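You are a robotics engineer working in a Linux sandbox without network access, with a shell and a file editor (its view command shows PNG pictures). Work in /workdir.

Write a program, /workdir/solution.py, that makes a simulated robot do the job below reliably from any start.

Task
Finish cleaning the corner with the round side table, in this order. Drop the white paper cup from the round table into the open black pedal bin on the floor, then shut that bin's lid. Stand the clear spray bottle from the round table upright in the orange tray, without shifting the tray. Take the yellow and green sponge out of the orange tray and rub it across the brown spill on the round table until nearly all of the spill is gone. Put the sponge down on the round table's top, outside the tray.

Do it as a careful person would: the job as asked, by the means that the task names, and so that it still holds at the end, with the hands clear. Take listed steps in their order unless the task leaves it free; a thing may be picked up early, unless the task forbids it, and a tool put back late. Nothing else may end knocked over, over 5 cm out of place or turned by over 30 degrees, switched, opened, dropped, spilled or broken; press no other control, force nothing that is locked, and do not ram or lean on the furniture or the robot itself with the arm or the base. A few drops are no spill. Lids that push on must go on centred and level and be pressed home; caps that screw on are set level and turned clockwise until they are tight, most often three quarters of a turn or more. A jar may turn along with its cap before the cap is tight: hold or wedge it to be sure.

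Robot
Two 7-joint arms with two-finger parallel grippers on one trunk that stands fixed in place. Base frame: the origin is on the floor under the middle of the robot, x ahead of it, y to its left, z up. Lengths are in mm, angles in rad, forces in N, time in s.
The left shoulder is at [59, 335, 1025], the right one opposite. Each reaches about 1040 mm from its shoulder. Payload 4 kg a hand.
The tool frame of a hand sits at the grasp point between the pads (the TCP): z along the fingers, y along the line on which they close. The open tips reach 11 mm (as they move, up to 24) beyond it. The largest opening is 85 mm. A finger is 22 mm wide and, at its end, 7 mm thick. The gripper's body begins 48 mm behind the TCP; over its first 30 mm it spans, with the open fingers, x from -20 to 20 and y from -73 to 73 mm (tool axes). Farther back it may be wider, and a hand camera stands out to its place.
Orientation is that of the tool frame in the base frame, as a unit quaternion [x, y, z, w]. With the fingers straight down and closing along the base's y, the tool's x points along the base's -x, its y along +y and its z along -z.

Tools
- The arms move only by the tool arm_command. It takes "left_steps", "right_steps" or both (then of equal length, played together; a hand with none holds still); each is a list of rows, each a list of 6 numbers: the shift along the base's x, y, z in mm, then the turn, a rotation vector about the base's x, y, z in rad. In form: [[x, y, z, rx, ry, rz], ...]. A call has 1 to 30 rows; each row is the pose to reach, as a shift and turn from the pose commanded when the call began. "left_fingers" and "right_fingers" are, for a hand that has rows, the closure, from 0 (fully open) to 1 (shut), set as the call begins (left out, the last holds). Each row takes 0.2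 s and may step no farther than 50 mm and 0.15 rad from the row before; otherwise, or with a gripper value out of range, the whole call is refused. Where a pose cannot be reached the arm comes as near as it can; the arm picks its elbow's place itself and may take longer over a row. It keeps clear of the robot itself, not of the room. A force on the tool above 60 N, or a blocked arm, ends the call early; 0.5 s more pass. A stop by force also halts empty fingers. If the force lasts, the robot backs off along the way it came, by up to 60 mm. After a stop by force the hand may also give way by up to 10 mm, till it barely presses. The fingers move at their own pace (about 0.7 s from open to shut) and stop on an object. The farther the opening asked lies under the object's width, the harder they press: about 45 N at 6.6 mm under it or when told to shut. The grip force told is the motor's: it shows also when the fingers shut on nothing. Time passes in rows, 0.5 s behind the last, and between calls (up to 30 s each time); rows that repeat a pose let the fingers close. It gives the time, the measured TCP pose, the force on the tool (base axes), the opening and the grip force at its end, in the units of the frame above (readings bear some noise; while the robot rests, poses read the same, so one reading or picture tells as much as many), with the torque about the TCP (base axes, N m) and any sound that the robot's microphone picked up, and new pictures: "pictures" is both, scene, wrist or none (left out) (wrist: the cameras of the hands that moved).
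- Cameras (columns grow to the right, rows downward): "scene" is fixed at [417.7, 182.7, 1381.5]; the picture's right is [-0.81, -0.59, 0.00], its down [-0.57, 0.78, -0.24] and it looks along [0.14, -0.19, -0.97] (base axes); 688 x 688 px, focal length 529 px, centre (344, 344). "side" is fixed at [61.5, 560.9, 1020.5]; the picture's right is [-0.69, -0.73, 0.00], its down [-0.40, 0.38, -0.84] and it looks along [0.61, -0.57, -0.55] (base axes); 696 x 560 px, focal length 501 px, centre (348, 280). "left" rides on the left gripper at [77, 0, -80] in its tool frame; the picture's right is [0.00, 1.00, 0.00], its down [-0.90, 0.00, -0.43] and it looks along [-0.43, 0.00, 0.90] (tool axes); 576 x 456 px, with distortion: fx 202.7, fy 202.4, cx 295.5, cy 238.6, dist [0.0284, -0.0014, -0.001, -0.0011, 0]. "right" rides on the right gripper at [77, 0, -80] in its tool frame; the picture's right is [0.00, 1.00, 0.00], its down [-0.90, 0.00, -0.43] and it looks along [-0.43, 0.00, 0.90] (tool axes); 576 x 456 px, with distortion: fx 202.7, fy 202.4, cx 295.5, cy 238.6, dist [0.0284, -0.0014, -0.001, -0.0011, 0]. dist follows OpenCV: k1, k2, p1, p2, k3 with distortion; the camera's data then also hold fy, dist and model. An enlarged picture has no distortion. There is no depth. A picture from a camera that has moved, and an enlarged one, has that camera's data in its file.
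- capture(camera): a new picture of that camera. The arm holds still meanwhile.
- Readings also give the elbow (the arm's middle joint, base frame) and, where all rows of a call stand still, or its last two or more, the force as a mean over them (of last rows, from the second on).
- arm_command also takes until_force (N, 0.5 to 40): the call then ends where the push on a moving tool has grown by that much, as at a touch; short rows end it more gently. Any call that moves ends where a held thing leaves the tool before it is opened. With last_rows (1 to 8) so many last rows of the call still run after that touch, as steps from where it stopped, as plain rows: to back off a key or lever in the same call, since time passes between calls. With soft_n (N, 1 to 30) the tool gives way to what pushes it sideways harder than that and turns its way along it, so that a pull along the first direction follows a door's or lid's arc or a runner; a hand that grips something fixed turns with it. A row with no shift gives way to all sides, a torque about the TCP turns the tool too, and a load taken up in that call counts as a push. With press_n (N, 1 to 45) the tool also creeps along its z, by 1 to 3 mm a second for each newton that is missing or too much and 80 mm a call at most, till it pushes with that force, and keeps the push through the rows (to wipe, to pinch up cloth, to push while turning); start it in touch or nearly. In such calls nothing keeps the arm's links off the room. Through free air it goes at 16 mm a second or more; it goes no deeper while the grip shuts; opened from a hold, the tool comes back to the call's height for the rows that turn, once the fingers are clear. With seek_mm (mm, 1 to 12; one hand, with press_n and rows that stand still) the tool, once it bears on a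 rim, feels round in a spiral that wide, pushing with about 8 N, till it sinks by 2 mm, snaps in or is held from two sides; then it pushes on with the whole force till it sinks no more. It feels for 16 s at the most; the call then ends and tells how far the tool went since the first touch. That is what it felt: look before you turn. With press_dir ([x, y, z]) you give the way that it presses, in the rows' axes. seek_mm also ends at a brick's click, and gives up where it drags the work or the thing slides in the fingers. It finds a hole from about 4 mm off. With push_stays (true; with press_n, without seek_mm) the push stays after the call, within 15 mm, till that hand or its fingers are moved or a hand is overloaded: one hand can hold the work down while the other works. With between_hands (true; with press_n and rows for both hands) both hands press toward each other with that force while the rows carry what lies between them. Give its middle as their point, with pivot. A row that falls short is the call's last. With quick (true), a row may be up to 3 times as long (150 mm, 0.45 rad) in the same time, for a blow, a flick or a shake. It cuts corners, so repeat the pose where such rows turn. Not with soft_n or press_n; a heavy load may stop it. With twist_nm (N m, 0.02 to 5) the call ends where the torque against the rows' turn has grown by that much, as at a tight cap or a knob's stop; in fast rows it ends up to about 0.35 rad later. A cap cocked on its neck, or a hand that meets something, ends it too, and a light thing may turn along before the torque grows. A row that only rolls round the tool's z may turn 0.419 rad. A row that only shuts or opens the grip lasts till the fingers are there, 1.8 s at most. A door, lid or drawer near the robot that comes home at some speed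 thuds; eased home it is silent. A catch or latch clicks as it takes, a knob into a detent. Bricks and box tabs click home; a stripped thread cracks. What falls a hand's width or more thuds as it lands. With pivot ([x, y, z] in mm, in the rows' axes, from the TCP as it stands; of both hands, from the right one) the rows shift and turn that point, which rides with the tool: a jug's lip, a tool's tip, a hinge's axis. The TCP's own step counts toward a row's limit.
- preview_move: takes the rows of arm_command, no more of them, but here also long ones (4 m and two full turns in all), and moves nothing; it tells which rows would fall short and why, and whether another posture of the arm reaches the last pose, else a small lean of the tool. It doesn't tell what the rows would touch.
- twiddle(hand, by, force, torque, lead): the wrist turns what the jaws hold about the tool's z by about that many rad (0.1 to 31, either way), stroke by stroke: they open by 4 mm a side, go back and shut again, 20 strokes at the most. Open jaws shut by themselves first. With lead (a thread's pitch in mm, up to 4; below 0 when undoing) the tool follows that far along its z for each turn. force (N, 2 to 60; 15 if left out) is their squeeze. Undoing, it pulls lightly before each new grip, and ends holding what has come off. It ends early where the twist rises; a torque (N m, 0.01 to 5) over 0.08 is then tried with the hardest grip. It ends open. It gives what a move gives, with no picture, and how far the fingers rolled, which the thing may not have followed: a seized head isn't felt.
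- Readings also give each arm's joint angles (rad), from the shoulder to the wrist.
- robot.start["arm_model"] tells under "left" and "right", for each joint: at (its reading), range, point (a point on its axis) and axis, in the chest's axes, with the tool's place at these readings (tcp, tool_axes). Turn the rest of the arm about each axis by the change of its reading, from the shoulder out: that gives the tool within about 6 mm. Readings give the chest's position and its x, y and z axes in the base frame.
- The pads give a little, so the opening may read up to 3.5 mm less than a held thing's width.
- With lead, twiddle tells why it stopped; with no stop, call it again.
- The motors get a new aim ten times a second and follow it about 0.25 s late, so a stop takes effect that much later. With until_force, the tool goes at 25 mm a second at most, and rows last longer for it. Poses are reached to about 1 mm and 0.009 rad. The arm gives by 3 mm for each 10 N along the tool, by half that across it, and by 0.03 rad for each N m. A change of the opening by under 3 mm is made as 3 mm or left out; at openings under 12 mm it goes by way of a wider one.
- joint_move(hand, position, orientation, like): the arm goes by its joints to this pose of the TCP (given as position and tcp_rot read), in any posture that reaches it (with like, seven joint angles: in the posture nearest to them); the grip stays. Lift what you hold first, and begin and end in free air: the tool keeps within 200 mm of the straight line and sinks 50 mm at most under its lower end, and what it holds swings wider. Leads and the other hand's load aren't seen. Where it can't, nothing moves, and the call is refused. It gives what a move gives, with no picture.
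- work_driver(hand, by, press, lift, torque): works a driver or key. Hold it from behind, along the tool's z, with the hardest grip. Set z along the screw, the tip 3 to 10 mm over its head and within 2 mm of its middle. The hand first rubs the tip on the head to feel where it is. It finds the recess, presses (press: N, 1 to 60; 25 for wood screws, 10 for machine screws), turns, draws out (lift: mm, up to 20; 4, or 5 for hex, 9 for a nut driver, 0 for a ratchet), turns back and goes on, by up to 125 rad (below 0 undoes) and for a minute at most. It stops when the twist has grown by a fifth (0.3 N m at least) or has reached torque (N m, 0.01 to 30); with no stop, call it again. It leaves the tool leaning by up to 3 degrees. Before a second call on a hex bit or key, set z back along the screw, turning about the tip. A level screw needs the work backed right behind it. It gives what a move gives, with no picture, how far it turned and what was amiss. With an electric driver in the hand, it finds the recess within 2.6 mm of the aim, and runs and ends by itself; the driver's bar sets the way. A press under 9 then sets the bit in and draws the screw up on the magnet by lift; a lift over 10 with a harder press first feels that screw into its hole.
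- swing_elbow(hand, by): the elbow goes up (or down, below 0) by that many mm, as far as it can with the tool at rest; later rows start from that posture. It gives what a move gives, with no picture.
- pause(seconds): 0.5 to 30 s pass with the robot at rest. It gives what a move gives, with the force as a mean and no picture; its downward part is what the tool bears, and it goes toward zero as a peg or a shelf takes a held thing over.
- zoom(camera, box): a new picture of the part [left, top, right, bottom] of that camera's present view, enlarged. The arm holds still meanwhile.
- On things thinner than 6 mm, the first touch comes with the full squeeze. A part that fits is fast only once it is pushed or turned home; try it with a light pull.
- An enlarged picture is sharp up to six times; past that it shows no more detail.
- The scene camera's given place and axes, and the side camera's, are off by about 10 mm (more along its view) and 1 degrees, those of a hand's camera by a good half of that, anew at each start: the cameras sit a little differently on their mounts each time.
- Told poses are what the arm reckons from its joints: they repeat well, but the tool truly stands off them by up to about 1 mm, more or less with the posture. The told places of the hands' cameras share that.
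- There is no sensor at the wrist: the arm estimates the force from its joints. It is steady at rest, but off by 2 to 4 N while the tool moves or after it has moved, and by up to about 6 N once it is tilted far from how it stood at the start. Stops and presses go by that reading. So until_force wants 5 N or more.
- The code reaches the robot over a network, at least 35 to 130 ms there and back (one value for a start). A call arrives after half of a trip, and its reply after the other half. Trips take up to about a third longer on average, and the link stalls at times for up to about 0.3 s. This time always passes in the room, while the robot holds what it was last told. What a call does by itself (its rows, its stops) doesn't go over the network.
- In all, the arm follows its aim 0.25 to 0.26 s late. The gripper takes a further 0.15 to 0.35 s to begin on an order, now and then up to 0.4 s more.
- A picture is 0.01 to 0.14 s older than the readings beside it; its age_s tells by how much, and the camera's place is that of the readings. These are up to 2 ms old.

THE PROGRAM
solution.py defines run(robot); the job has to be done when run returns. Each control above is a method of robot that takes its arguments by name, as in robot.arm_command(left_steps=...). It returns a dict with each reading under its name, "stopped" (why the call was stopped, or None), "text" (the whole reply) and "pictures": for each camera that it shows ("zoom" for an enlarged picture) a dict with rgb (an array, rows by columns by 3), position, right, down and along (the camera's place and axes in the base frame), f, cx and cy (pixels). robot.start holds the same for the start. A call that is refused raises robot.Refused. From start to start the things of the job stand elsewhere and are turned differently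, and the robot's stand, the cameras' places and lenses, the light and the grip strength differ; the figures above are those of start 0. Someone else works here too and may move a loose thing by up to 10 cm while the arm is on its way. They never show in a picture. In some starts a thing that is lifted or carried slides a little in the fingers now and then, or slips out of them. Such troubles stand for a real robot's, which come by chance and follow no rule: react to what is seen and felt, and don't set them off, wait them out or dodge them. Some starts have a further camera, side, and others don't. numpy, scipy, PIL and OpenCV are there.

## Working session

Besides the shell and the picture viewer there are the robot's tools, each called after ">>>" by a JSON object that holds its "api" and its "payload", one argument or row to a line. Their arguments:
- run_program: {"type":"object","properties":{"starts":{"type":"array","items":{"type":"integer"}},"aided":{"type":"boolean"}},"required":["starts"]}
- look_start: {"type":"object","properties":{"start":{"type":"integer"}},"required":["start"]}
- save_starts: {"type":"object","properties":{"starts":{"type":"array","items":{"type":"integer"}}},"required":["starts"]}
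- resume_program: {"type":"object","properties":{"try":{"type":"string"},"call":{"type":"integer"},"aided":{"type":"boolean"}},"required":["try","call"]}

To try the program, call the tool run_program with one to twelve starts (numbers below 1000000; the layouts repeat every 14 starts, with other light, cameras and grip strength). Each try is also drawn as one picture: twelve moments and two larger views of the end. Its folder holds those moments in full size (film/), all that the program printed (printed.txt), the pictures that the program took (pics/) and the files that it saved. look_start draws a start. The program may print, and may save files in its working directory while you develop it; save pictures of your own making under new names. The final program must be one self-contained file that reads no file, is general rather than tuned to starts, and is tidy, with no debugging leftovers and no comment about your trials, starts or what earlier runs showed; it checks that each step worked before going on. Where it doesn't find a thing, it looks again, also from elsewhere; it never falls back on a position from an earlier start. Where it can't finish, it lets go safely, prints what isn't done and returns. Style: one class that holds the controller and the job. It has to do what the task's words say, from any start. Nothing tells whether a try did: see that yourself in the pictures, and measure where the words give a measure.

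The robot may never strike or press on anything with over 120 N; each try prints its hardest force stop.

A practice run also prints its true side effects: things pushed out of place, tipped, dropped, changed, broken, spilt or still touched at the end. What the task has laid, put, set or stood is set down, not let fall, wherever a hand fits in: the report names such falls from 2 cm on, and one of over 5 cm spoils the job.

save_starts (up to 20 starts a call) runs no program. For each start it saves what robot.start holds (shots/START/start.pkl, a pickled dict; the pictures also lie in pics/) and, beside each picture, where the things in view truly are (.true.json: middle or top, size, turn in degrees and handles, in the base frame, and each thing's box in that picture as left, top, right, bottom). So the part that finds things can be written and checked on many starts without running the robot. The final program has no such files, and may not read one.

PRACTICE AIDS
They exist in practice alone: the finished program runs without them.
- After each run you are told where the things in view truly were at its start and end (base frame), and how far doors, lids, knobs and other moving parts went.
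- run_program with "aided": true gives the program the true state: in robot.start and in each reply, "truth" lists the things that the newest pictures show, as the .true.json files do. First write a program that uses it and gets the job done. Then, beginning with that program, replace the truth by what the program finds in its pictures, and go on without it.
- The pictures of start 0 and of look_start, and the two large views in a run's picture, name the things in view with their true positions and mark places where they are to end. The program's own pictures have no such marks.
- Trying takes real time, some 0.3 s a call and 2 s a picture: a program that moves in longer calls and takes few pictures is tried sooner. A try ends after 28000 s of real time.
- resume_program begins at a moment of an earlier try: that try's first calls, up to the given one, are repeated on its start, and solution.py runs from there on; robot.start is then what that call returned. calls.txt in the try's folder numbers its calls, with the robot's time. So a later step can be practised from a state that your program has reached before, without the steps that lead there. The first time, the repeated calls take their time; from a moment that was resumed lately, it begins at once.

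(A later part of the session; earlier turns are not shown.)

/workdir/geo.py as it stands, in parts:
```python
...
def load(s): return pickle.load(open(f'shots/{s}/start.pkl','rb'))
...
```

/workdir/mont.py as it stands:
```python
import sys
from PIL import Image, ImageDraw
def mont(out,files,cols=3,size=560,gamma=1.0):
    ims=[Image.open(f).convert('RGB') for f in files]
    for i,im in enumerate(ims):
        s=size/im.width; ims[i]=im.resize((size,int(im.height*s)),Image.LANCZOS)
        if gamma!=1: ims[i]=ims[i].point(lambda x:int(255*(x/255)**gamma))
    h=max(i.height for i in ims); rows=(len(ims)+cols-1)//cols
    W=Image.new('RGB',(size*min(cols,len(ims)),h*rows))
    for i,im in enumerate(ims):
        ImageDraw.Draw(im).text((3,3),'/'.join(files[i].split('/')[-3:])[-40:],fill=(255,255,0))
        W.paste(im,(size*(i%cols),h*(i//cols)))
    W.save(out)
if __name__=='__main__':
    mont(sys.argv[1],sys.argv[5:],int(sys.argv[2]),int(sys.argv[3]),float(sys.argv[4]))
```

View /workdir/v/a.png

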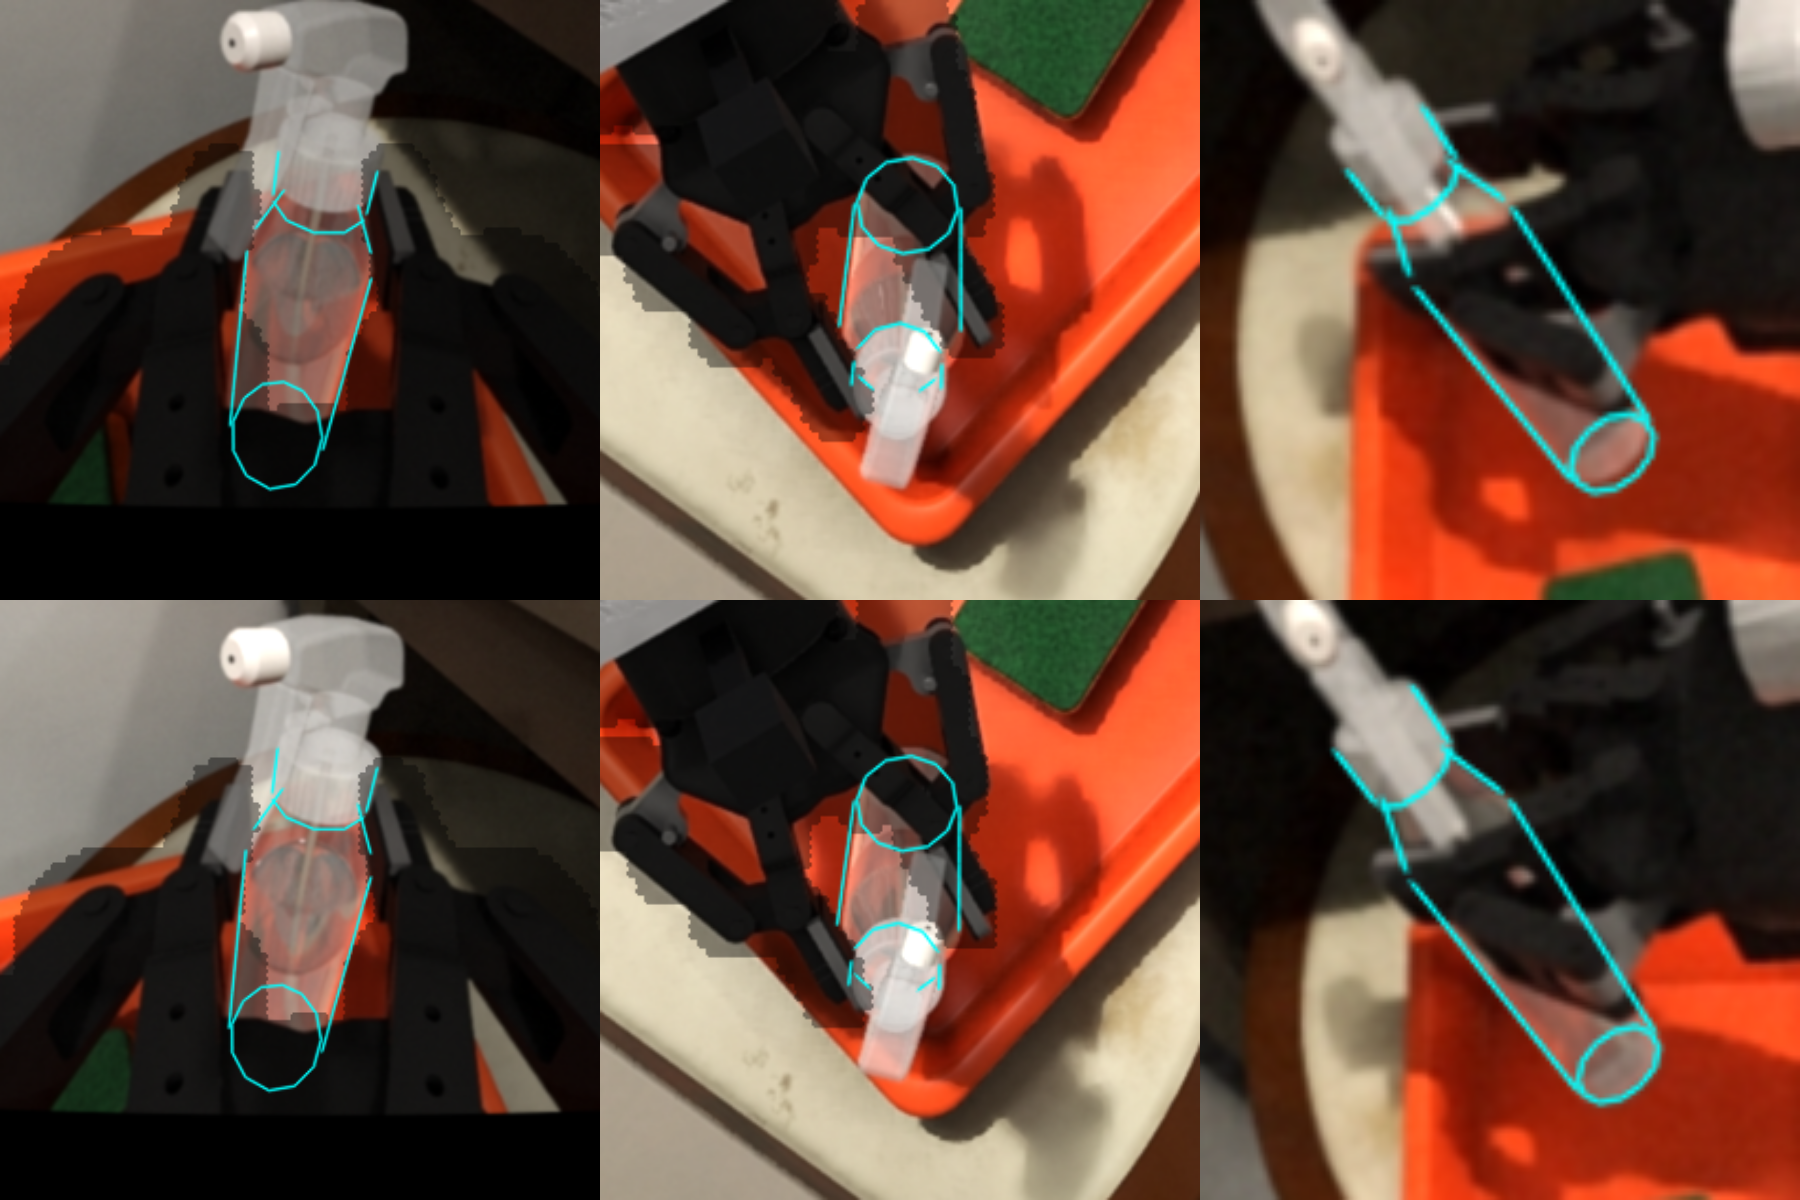

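```bash
cd /workdir && ls runs/019_start107/pics/*.png | tail -8; ls runs/017_start102/pics/*.png | sed -n 12,24p; grep -n "INJECT" -A8 runs/017_start102/dev.txt | cut -c1-150; cat src/exp_cup.py
```

```text
runs/019_start107/pics/175_right.png
runs/019_start107/pics/189_right.png
runs/019_start107/pics/190_right.png
runs/019_start107/pics/192_right.png
runs/019_start107/pics/207_right.png
runs/019_start107/pics/208_right.png
runs/019_start107/pics/210_right.png
runs/019_start107/pics/224_right.png
runs/017_start102/pics/030_zoom.png
runs/017_start102/pics/034_right.png
runs/017_start102/pics/036_right.png
runs/017_start102/pics/039_right.png
runs/017_start102/pics/041_right.png
runs/017_start102/pics/050_right.png
runs/017_start102/pics/052_scene.png
runs/017_start102/pics/055_right.png
runs/017_start102/pics/062_zoom.png
runs/017_start102/pics/063_zoom.png
runs/017_start102/pics/066_left.png
runs/017_start102/pics/070_left.png
runs/017_start102/pics/077_right.png
22:INJECT bring_over_bin 0.5
23-r 65.1 2 command/travel/travel [ 609 -112  635] [0.42, 1.11, 0.05, 1.85, 0.06, -0.35, -0.12] F [2.7, 0.3, -1.5] w 58.3 1.0 
24-r 66.3 1 command/travel/travel [ 608 -112  635] [0.42, 1.11, 0.05, 1.85, 0.06, -0.34, -0.12] F [2.1, 0.5, -1.1] w 72.4 0.1 ['heard: thud']
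25-r 67.5 1 command/travel/travel [ 608 -112  635] [0.42, 1.11, 0.05, 1.85, 0.06, -0.34, -0.12] F [2.1, 0.4, -1.2] w 58.3 0.0 
26-TRAVEL FAILED right [610. 224. 397.] None
27-r 71.4 14 command/travel/travel [610 224 396] [0.79, 1.9, 0.0, 0.61, 0.04, -0.07, -0.04] F [-0.5, -1.9, -0.8] w 58.3 0.0 
28-   find_bin right True [[606.7, 226.9, 312.0], 47.8, 95.8]
29-r 73.1 1 command/grip/grip [610 224 396] [0.79, 1.9, 0.0, 0.62, 0.04, -0.07, -0.04] F [-0.4, -1.8, -0.7] w 85.3 0.0 
30-r 74.7 5 command/back_off/let_go [569 183 466] [0.8, 1.63, 0.02, 1.18, 0.02, -0.36, -0.03] F [1.6, -0.4, -2.5] w 85.3 0.1 

def run(robot):
    c=Dev(robot); h='right'; c.wake(h)
    for t in robot.start['truth']: c.T[t['name'] if not(t['name']=='round side table' and 'top' in t) else 'spot']=t
    c.table=np.array(c.T['spot']['top'])+[138,53,0]; c.desk=(c.table+47*heading(-45)+239*UP,heading(-45)); c.read()
    for depth,tilt,ws in ((20,32,[62]),(20,32,[60]),(20,32,[58]),(12,32,[58]),(30,60,[54]),(30,60,[51]),(20,32,[64,60,56])):
        if c.cup is None: break
        foot=c.cup[0]; g=(foot+(70-depth)*UP,hand_axes(20,tilt))
        c.travel(h,backed(g,70)); c.follow(h,[g],14.)
        out=[]
        def rd():
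            o=c.state; out.append('%.0f/%.1f%s'%(o[h+'_grip_width'],o[h+'_grasp_force'],'!' if o['stopped'] else ''))
        for w in ws: c.grip(h,w); rd()
        for k,d in enumerate(([0,0,0],[0,0,12],[15,0,0],[-15,0,0],[0,15,0],[0,-15,0],[15,0,0],[-15,0,0],[0,0,0])):
            c.state=robot.arm_command(right_steps=[[*d,0,0,0]]); rd()
        c.peek(h); t=c.T['used paper cup']; rel=np.round(np.array(t['centre'])-c.pose(h)[0]-(foot+35*UP-g[0])).astype(int)
        c.follow(h,[shifted(g,max(0,-rel[2])*UP*(rel[2]>-10))],14.); c.grip(h,85); c.follow(h,[backed(g,70)]); c.peek(h); c.read()
        print(depth,tilt,ws,' '.join(out),'slid',rel,'tilt',t['tilt'])
```

```bash
cd /workdir && P=runs/017_start102/pics; python3 mont.py v/m.png 3 560 0.8 runs/019_start107/pics/224_right.png runs/019_start107/pics/210_right.png $P/052_scene.png $P/062_zoom.png $P/066_left.png $P/077_right.png; python3 -c "
import json;print(json.dumps(json.load(open('shots/140/pics/000_scene.true.json')))[:1500])"
```

```text
{"time_s": 0.0, "things": [{"name": "used paper cup", "centre": [580.0, -124.0, 556.0], "size": [65.0, 62.0, 70.0], "yaw": -56.0, "tilt": 0, "foot_top_z": [521.0, 591.0], "box": [205, 313, 250, 359]}, {"name": "inner pail", "centre": [536.0, 225.0, 173.0], "size": [222.0, 216.0, 248.0], "yaw": -42.0, "tilt": 0, "foot_top_z": [49.0, 297.0], "box": [366, 273, 472, 376]}, {"name": "floor bin lid", "centre": [653.0, 355.0, 427.0], "handles": [[657.0, 360.0, 578.0]], "moves": "turns", "axis": [-0.74, 0.67, 0.0], "pivot": [629.0, 328.0, 312.0], "now": 98.0, "shut_open": [0.0, 98.0], "box": [468, 272, 562, 402]}, {"name": "spray bottle", "centre": [672.0, -332.0, 593.0], "size": [43.0, 43.0, 145.0], "yaw": -45.0, "tilt": 0, "foot_top_z": [521.0, 666.0], "box": [60, 403, 129, 442]},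 {"name": "orange tray", "top": [800.0, -36.0, 524.0], "size": [226.0, 184.0], "yaw": -57.0}, {"name": "sponge", "centre": [767.0, 14.0, 540.0], "corners": [[820.0, 4.0, 527.0], [756.0, 67.0, 527.0], [714.0, 25.0, 527.0], [777.0, -38.0, 553.0]], "top_z": 556.0, "box": [310, 402, 376, 476]}, {"name": "round side table", "top": [675.0, -220.0, 521.0], "size": [180.0, 120.0], "yaw": -45.0}, {"name": "clear spray bottle trigger", "centre": [653.0, -313.0, 672.0], "handles": [[650.0, -310.0, 664.0]], "moves": "turns", "axis": [-0.71, -0.71, 0.0], "pivot": [657.0, -317.0, 692.0], "now": -0.0, "shut_open": [0.0, 20.0], "box": [66, 392, 97, 403]}, {"name": "spray head", "centre": [666.0, -326.0, 618.0], "size": [5
```

View /workdir/v/m.png

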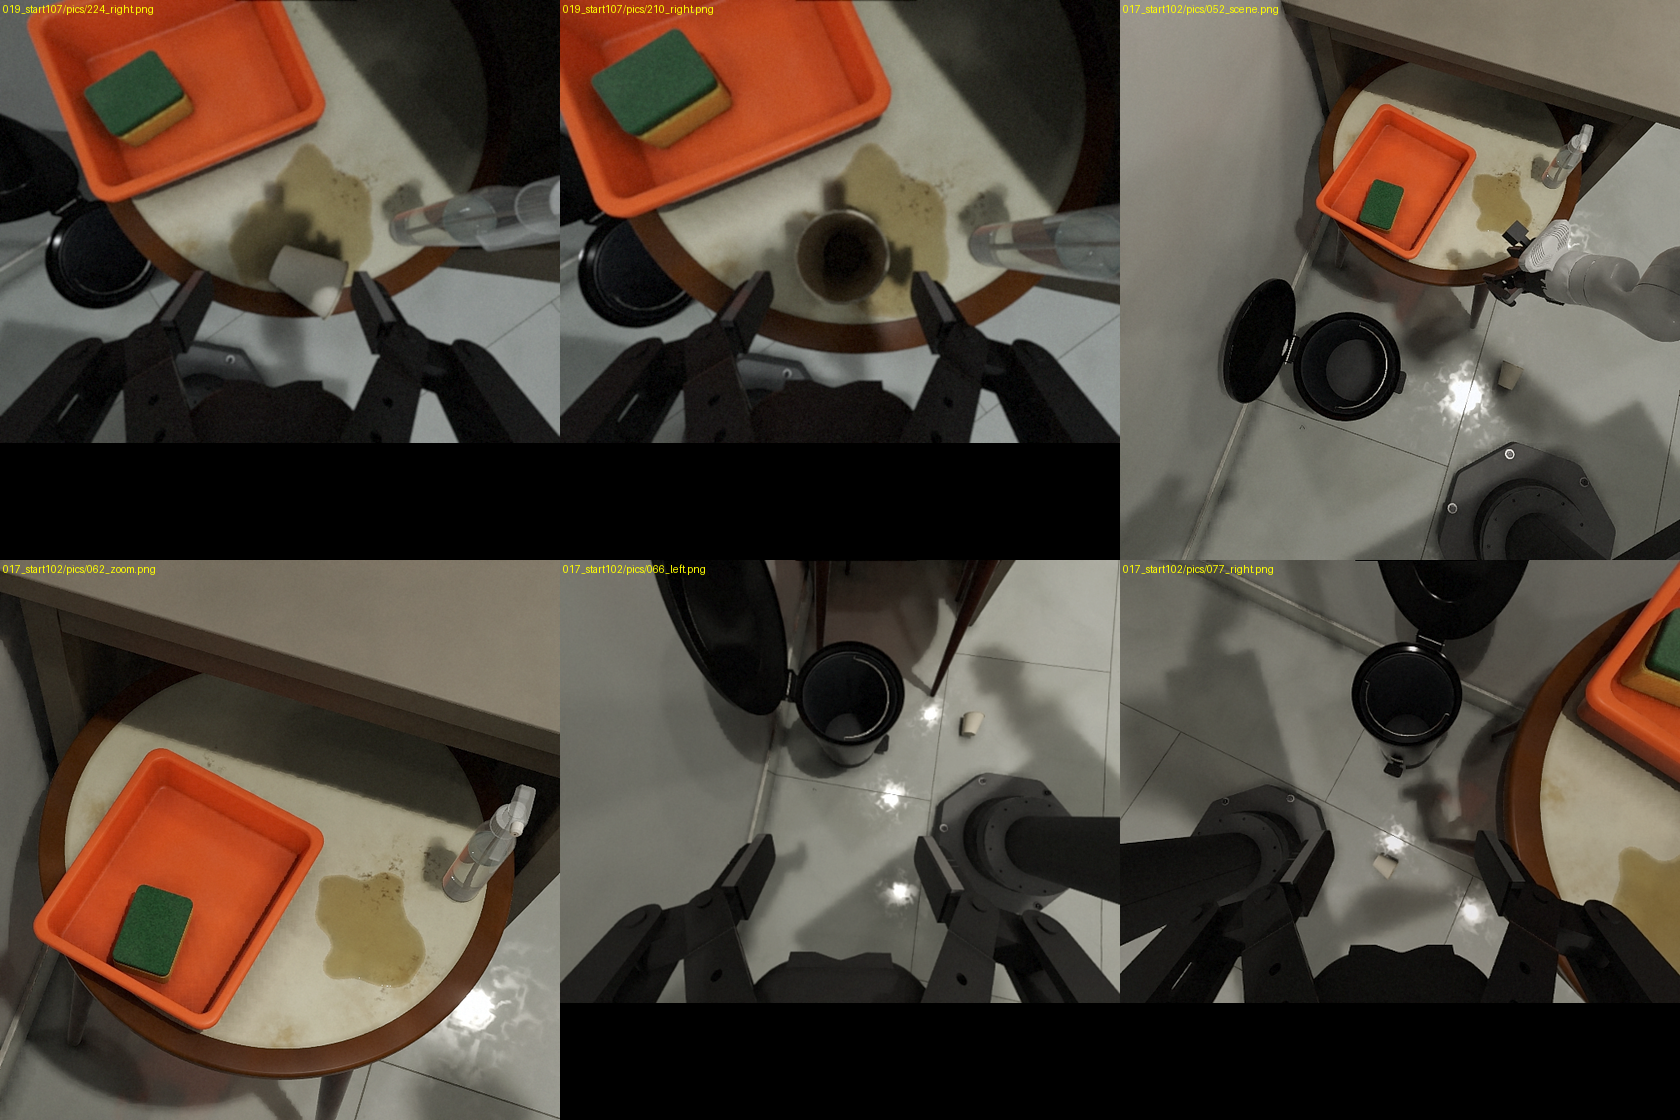

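```bash
cd /workdir && grep -n "pick_up/drop_cup\|pick_up/bin" -A4 runs/021_start142/dev.txt | head -14 | cut -c1-260; for d in runs/02[12]_start*; do echo $d $(grep -m1 -A2 "grip/pick_up/[db]" $d/dev.txt | sed -E 's/.* w ([0-9.]+ [0-9.]+)(.{0,60}).*/\1 \2|/' | tr '\n' ' '); done
```

```text
21:r 61.1 1 grip/pick_up/bin_the_cup [ 786 -219  597] [0.78, 1.62, 0.9, 1.02, -0.26, 0.46, -1.31] F [-2.4, -0.7, -0.6] w 8.8 34.8 
22:r 62.0 2 pick_up/bin_the_cup [ 786 -218  608] [0.78, 1.6, 0.9, 1.04, -0.26, 0.46, -1.3] F [-1.9, -2.1, -0.7] w 8.8 34.7 
23-r 64.6 30 travel/travel/carry [ 775 -176  650] [0.85, 1.53, 0.91, 1.06, -0.25, 0.54, -1.31] F [-2.4, -3.2, -0.4] w 0.0 0.1 ['stopped in row 5 (right hand): the held thing left the tool; the commanded pose is now the measured one']
24-TRAVEL FAILED right [546. 278. 416.] stopped in row 5 (right hand): the held thing left the tool; the commanded pose is now the measured one
25-r 67.8 1 grip/let_go/withdraw [ 775 -176  650] [0.85, 1.53, 0.91, 1.06, -0.25, 0.54, -1.31] F [-1.5, -3.4, -0.1] w 85.2 0.0 
26-r 69.3 5 back_off/let_go/withdraw [ 726 -136  714] [1.0, 1.39, 0.92, 1.23, -0.23, 0.57, -1.31] F [-1.5, -2.7, -0.4] w 85.2 0.1 
runs/021_start123 7.2 38.0 | 6.8 38.0 | 6.8 37.3 |
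runs/021_start124
runs/021_start125 7.7 19.8 | 7.3 19.4 | 7.3 19.3 |
runs/021_start126 7.6 16.1 | 7.2 15.9 | 5.6 13.5 |
runs/021_start127 6.8 12.9 | 6.8 12.8 | 6.0 12.1 |
runs/021_start129 7.3 26.6 | 6.6 26.6 | 6.3 25.8 |
runs/021_start130 7.1 33.2 | 7.1 33.1 | 6.8 32.1 |
runs/021_start131 7.6 37.2 | 7.6 37.6 | 7.6 37.1 |
runs/021_start132 7.2 33.0 | 7.2 33.1 | 7.2 32.5 |
runs/021_start142 8.8 34.8 | 8.8 34.7 | 0.0 0.1 ['stopped in row 5 (right hand): the held thing left the to|
runs/021_start156 8.8 17.4 | 8.8 17.4 | 8.8 16.8 |
runs/021_start170 7.9 23.6 | 7.6 23.4 | 7.6 22.8 |
runs/022_start133 7.7 36.1 | 7.3 36.0 | 7.3 35.9 |
runs/022_start134 7.6 33.5 | 7.6 33.3 | 7.1 33.1 |
runs/022_start135 7.6 19.6 | 7.6 19.7 | 7.3 19.7 |
runs/022_start136 7.6 26.6 | 7.6 26.5 | 7.1 25.6 |
runs/022_start137 7.2 15.6 | 7.2 14.9 | 7.2 14.3 |
runs/022_start138 7.5 32.6 | 7.5 33.0 | 7.5 32.7 |
runs/022_start139 7.6 14.7 | 7.6 13.6 | 7.1 13.2 |
runs/022_start140 7.7 35.1 | 7.7 34.7 | 7.3 33.3 |
runs/022_start141 6.8 16.6 | 6.8 16.5 | 6.5 15.0 |
runs/022_start143 7.2 25.9 | 7.2 25.8 | 6.5 25.0 |
runs/022_start184 9.2 22.8 | 8.8 22.4 | 8.4 20.6 |
runs/022_start198 9.2 24.9 | 9.2 24.9 | 9.2 24.3 |
```

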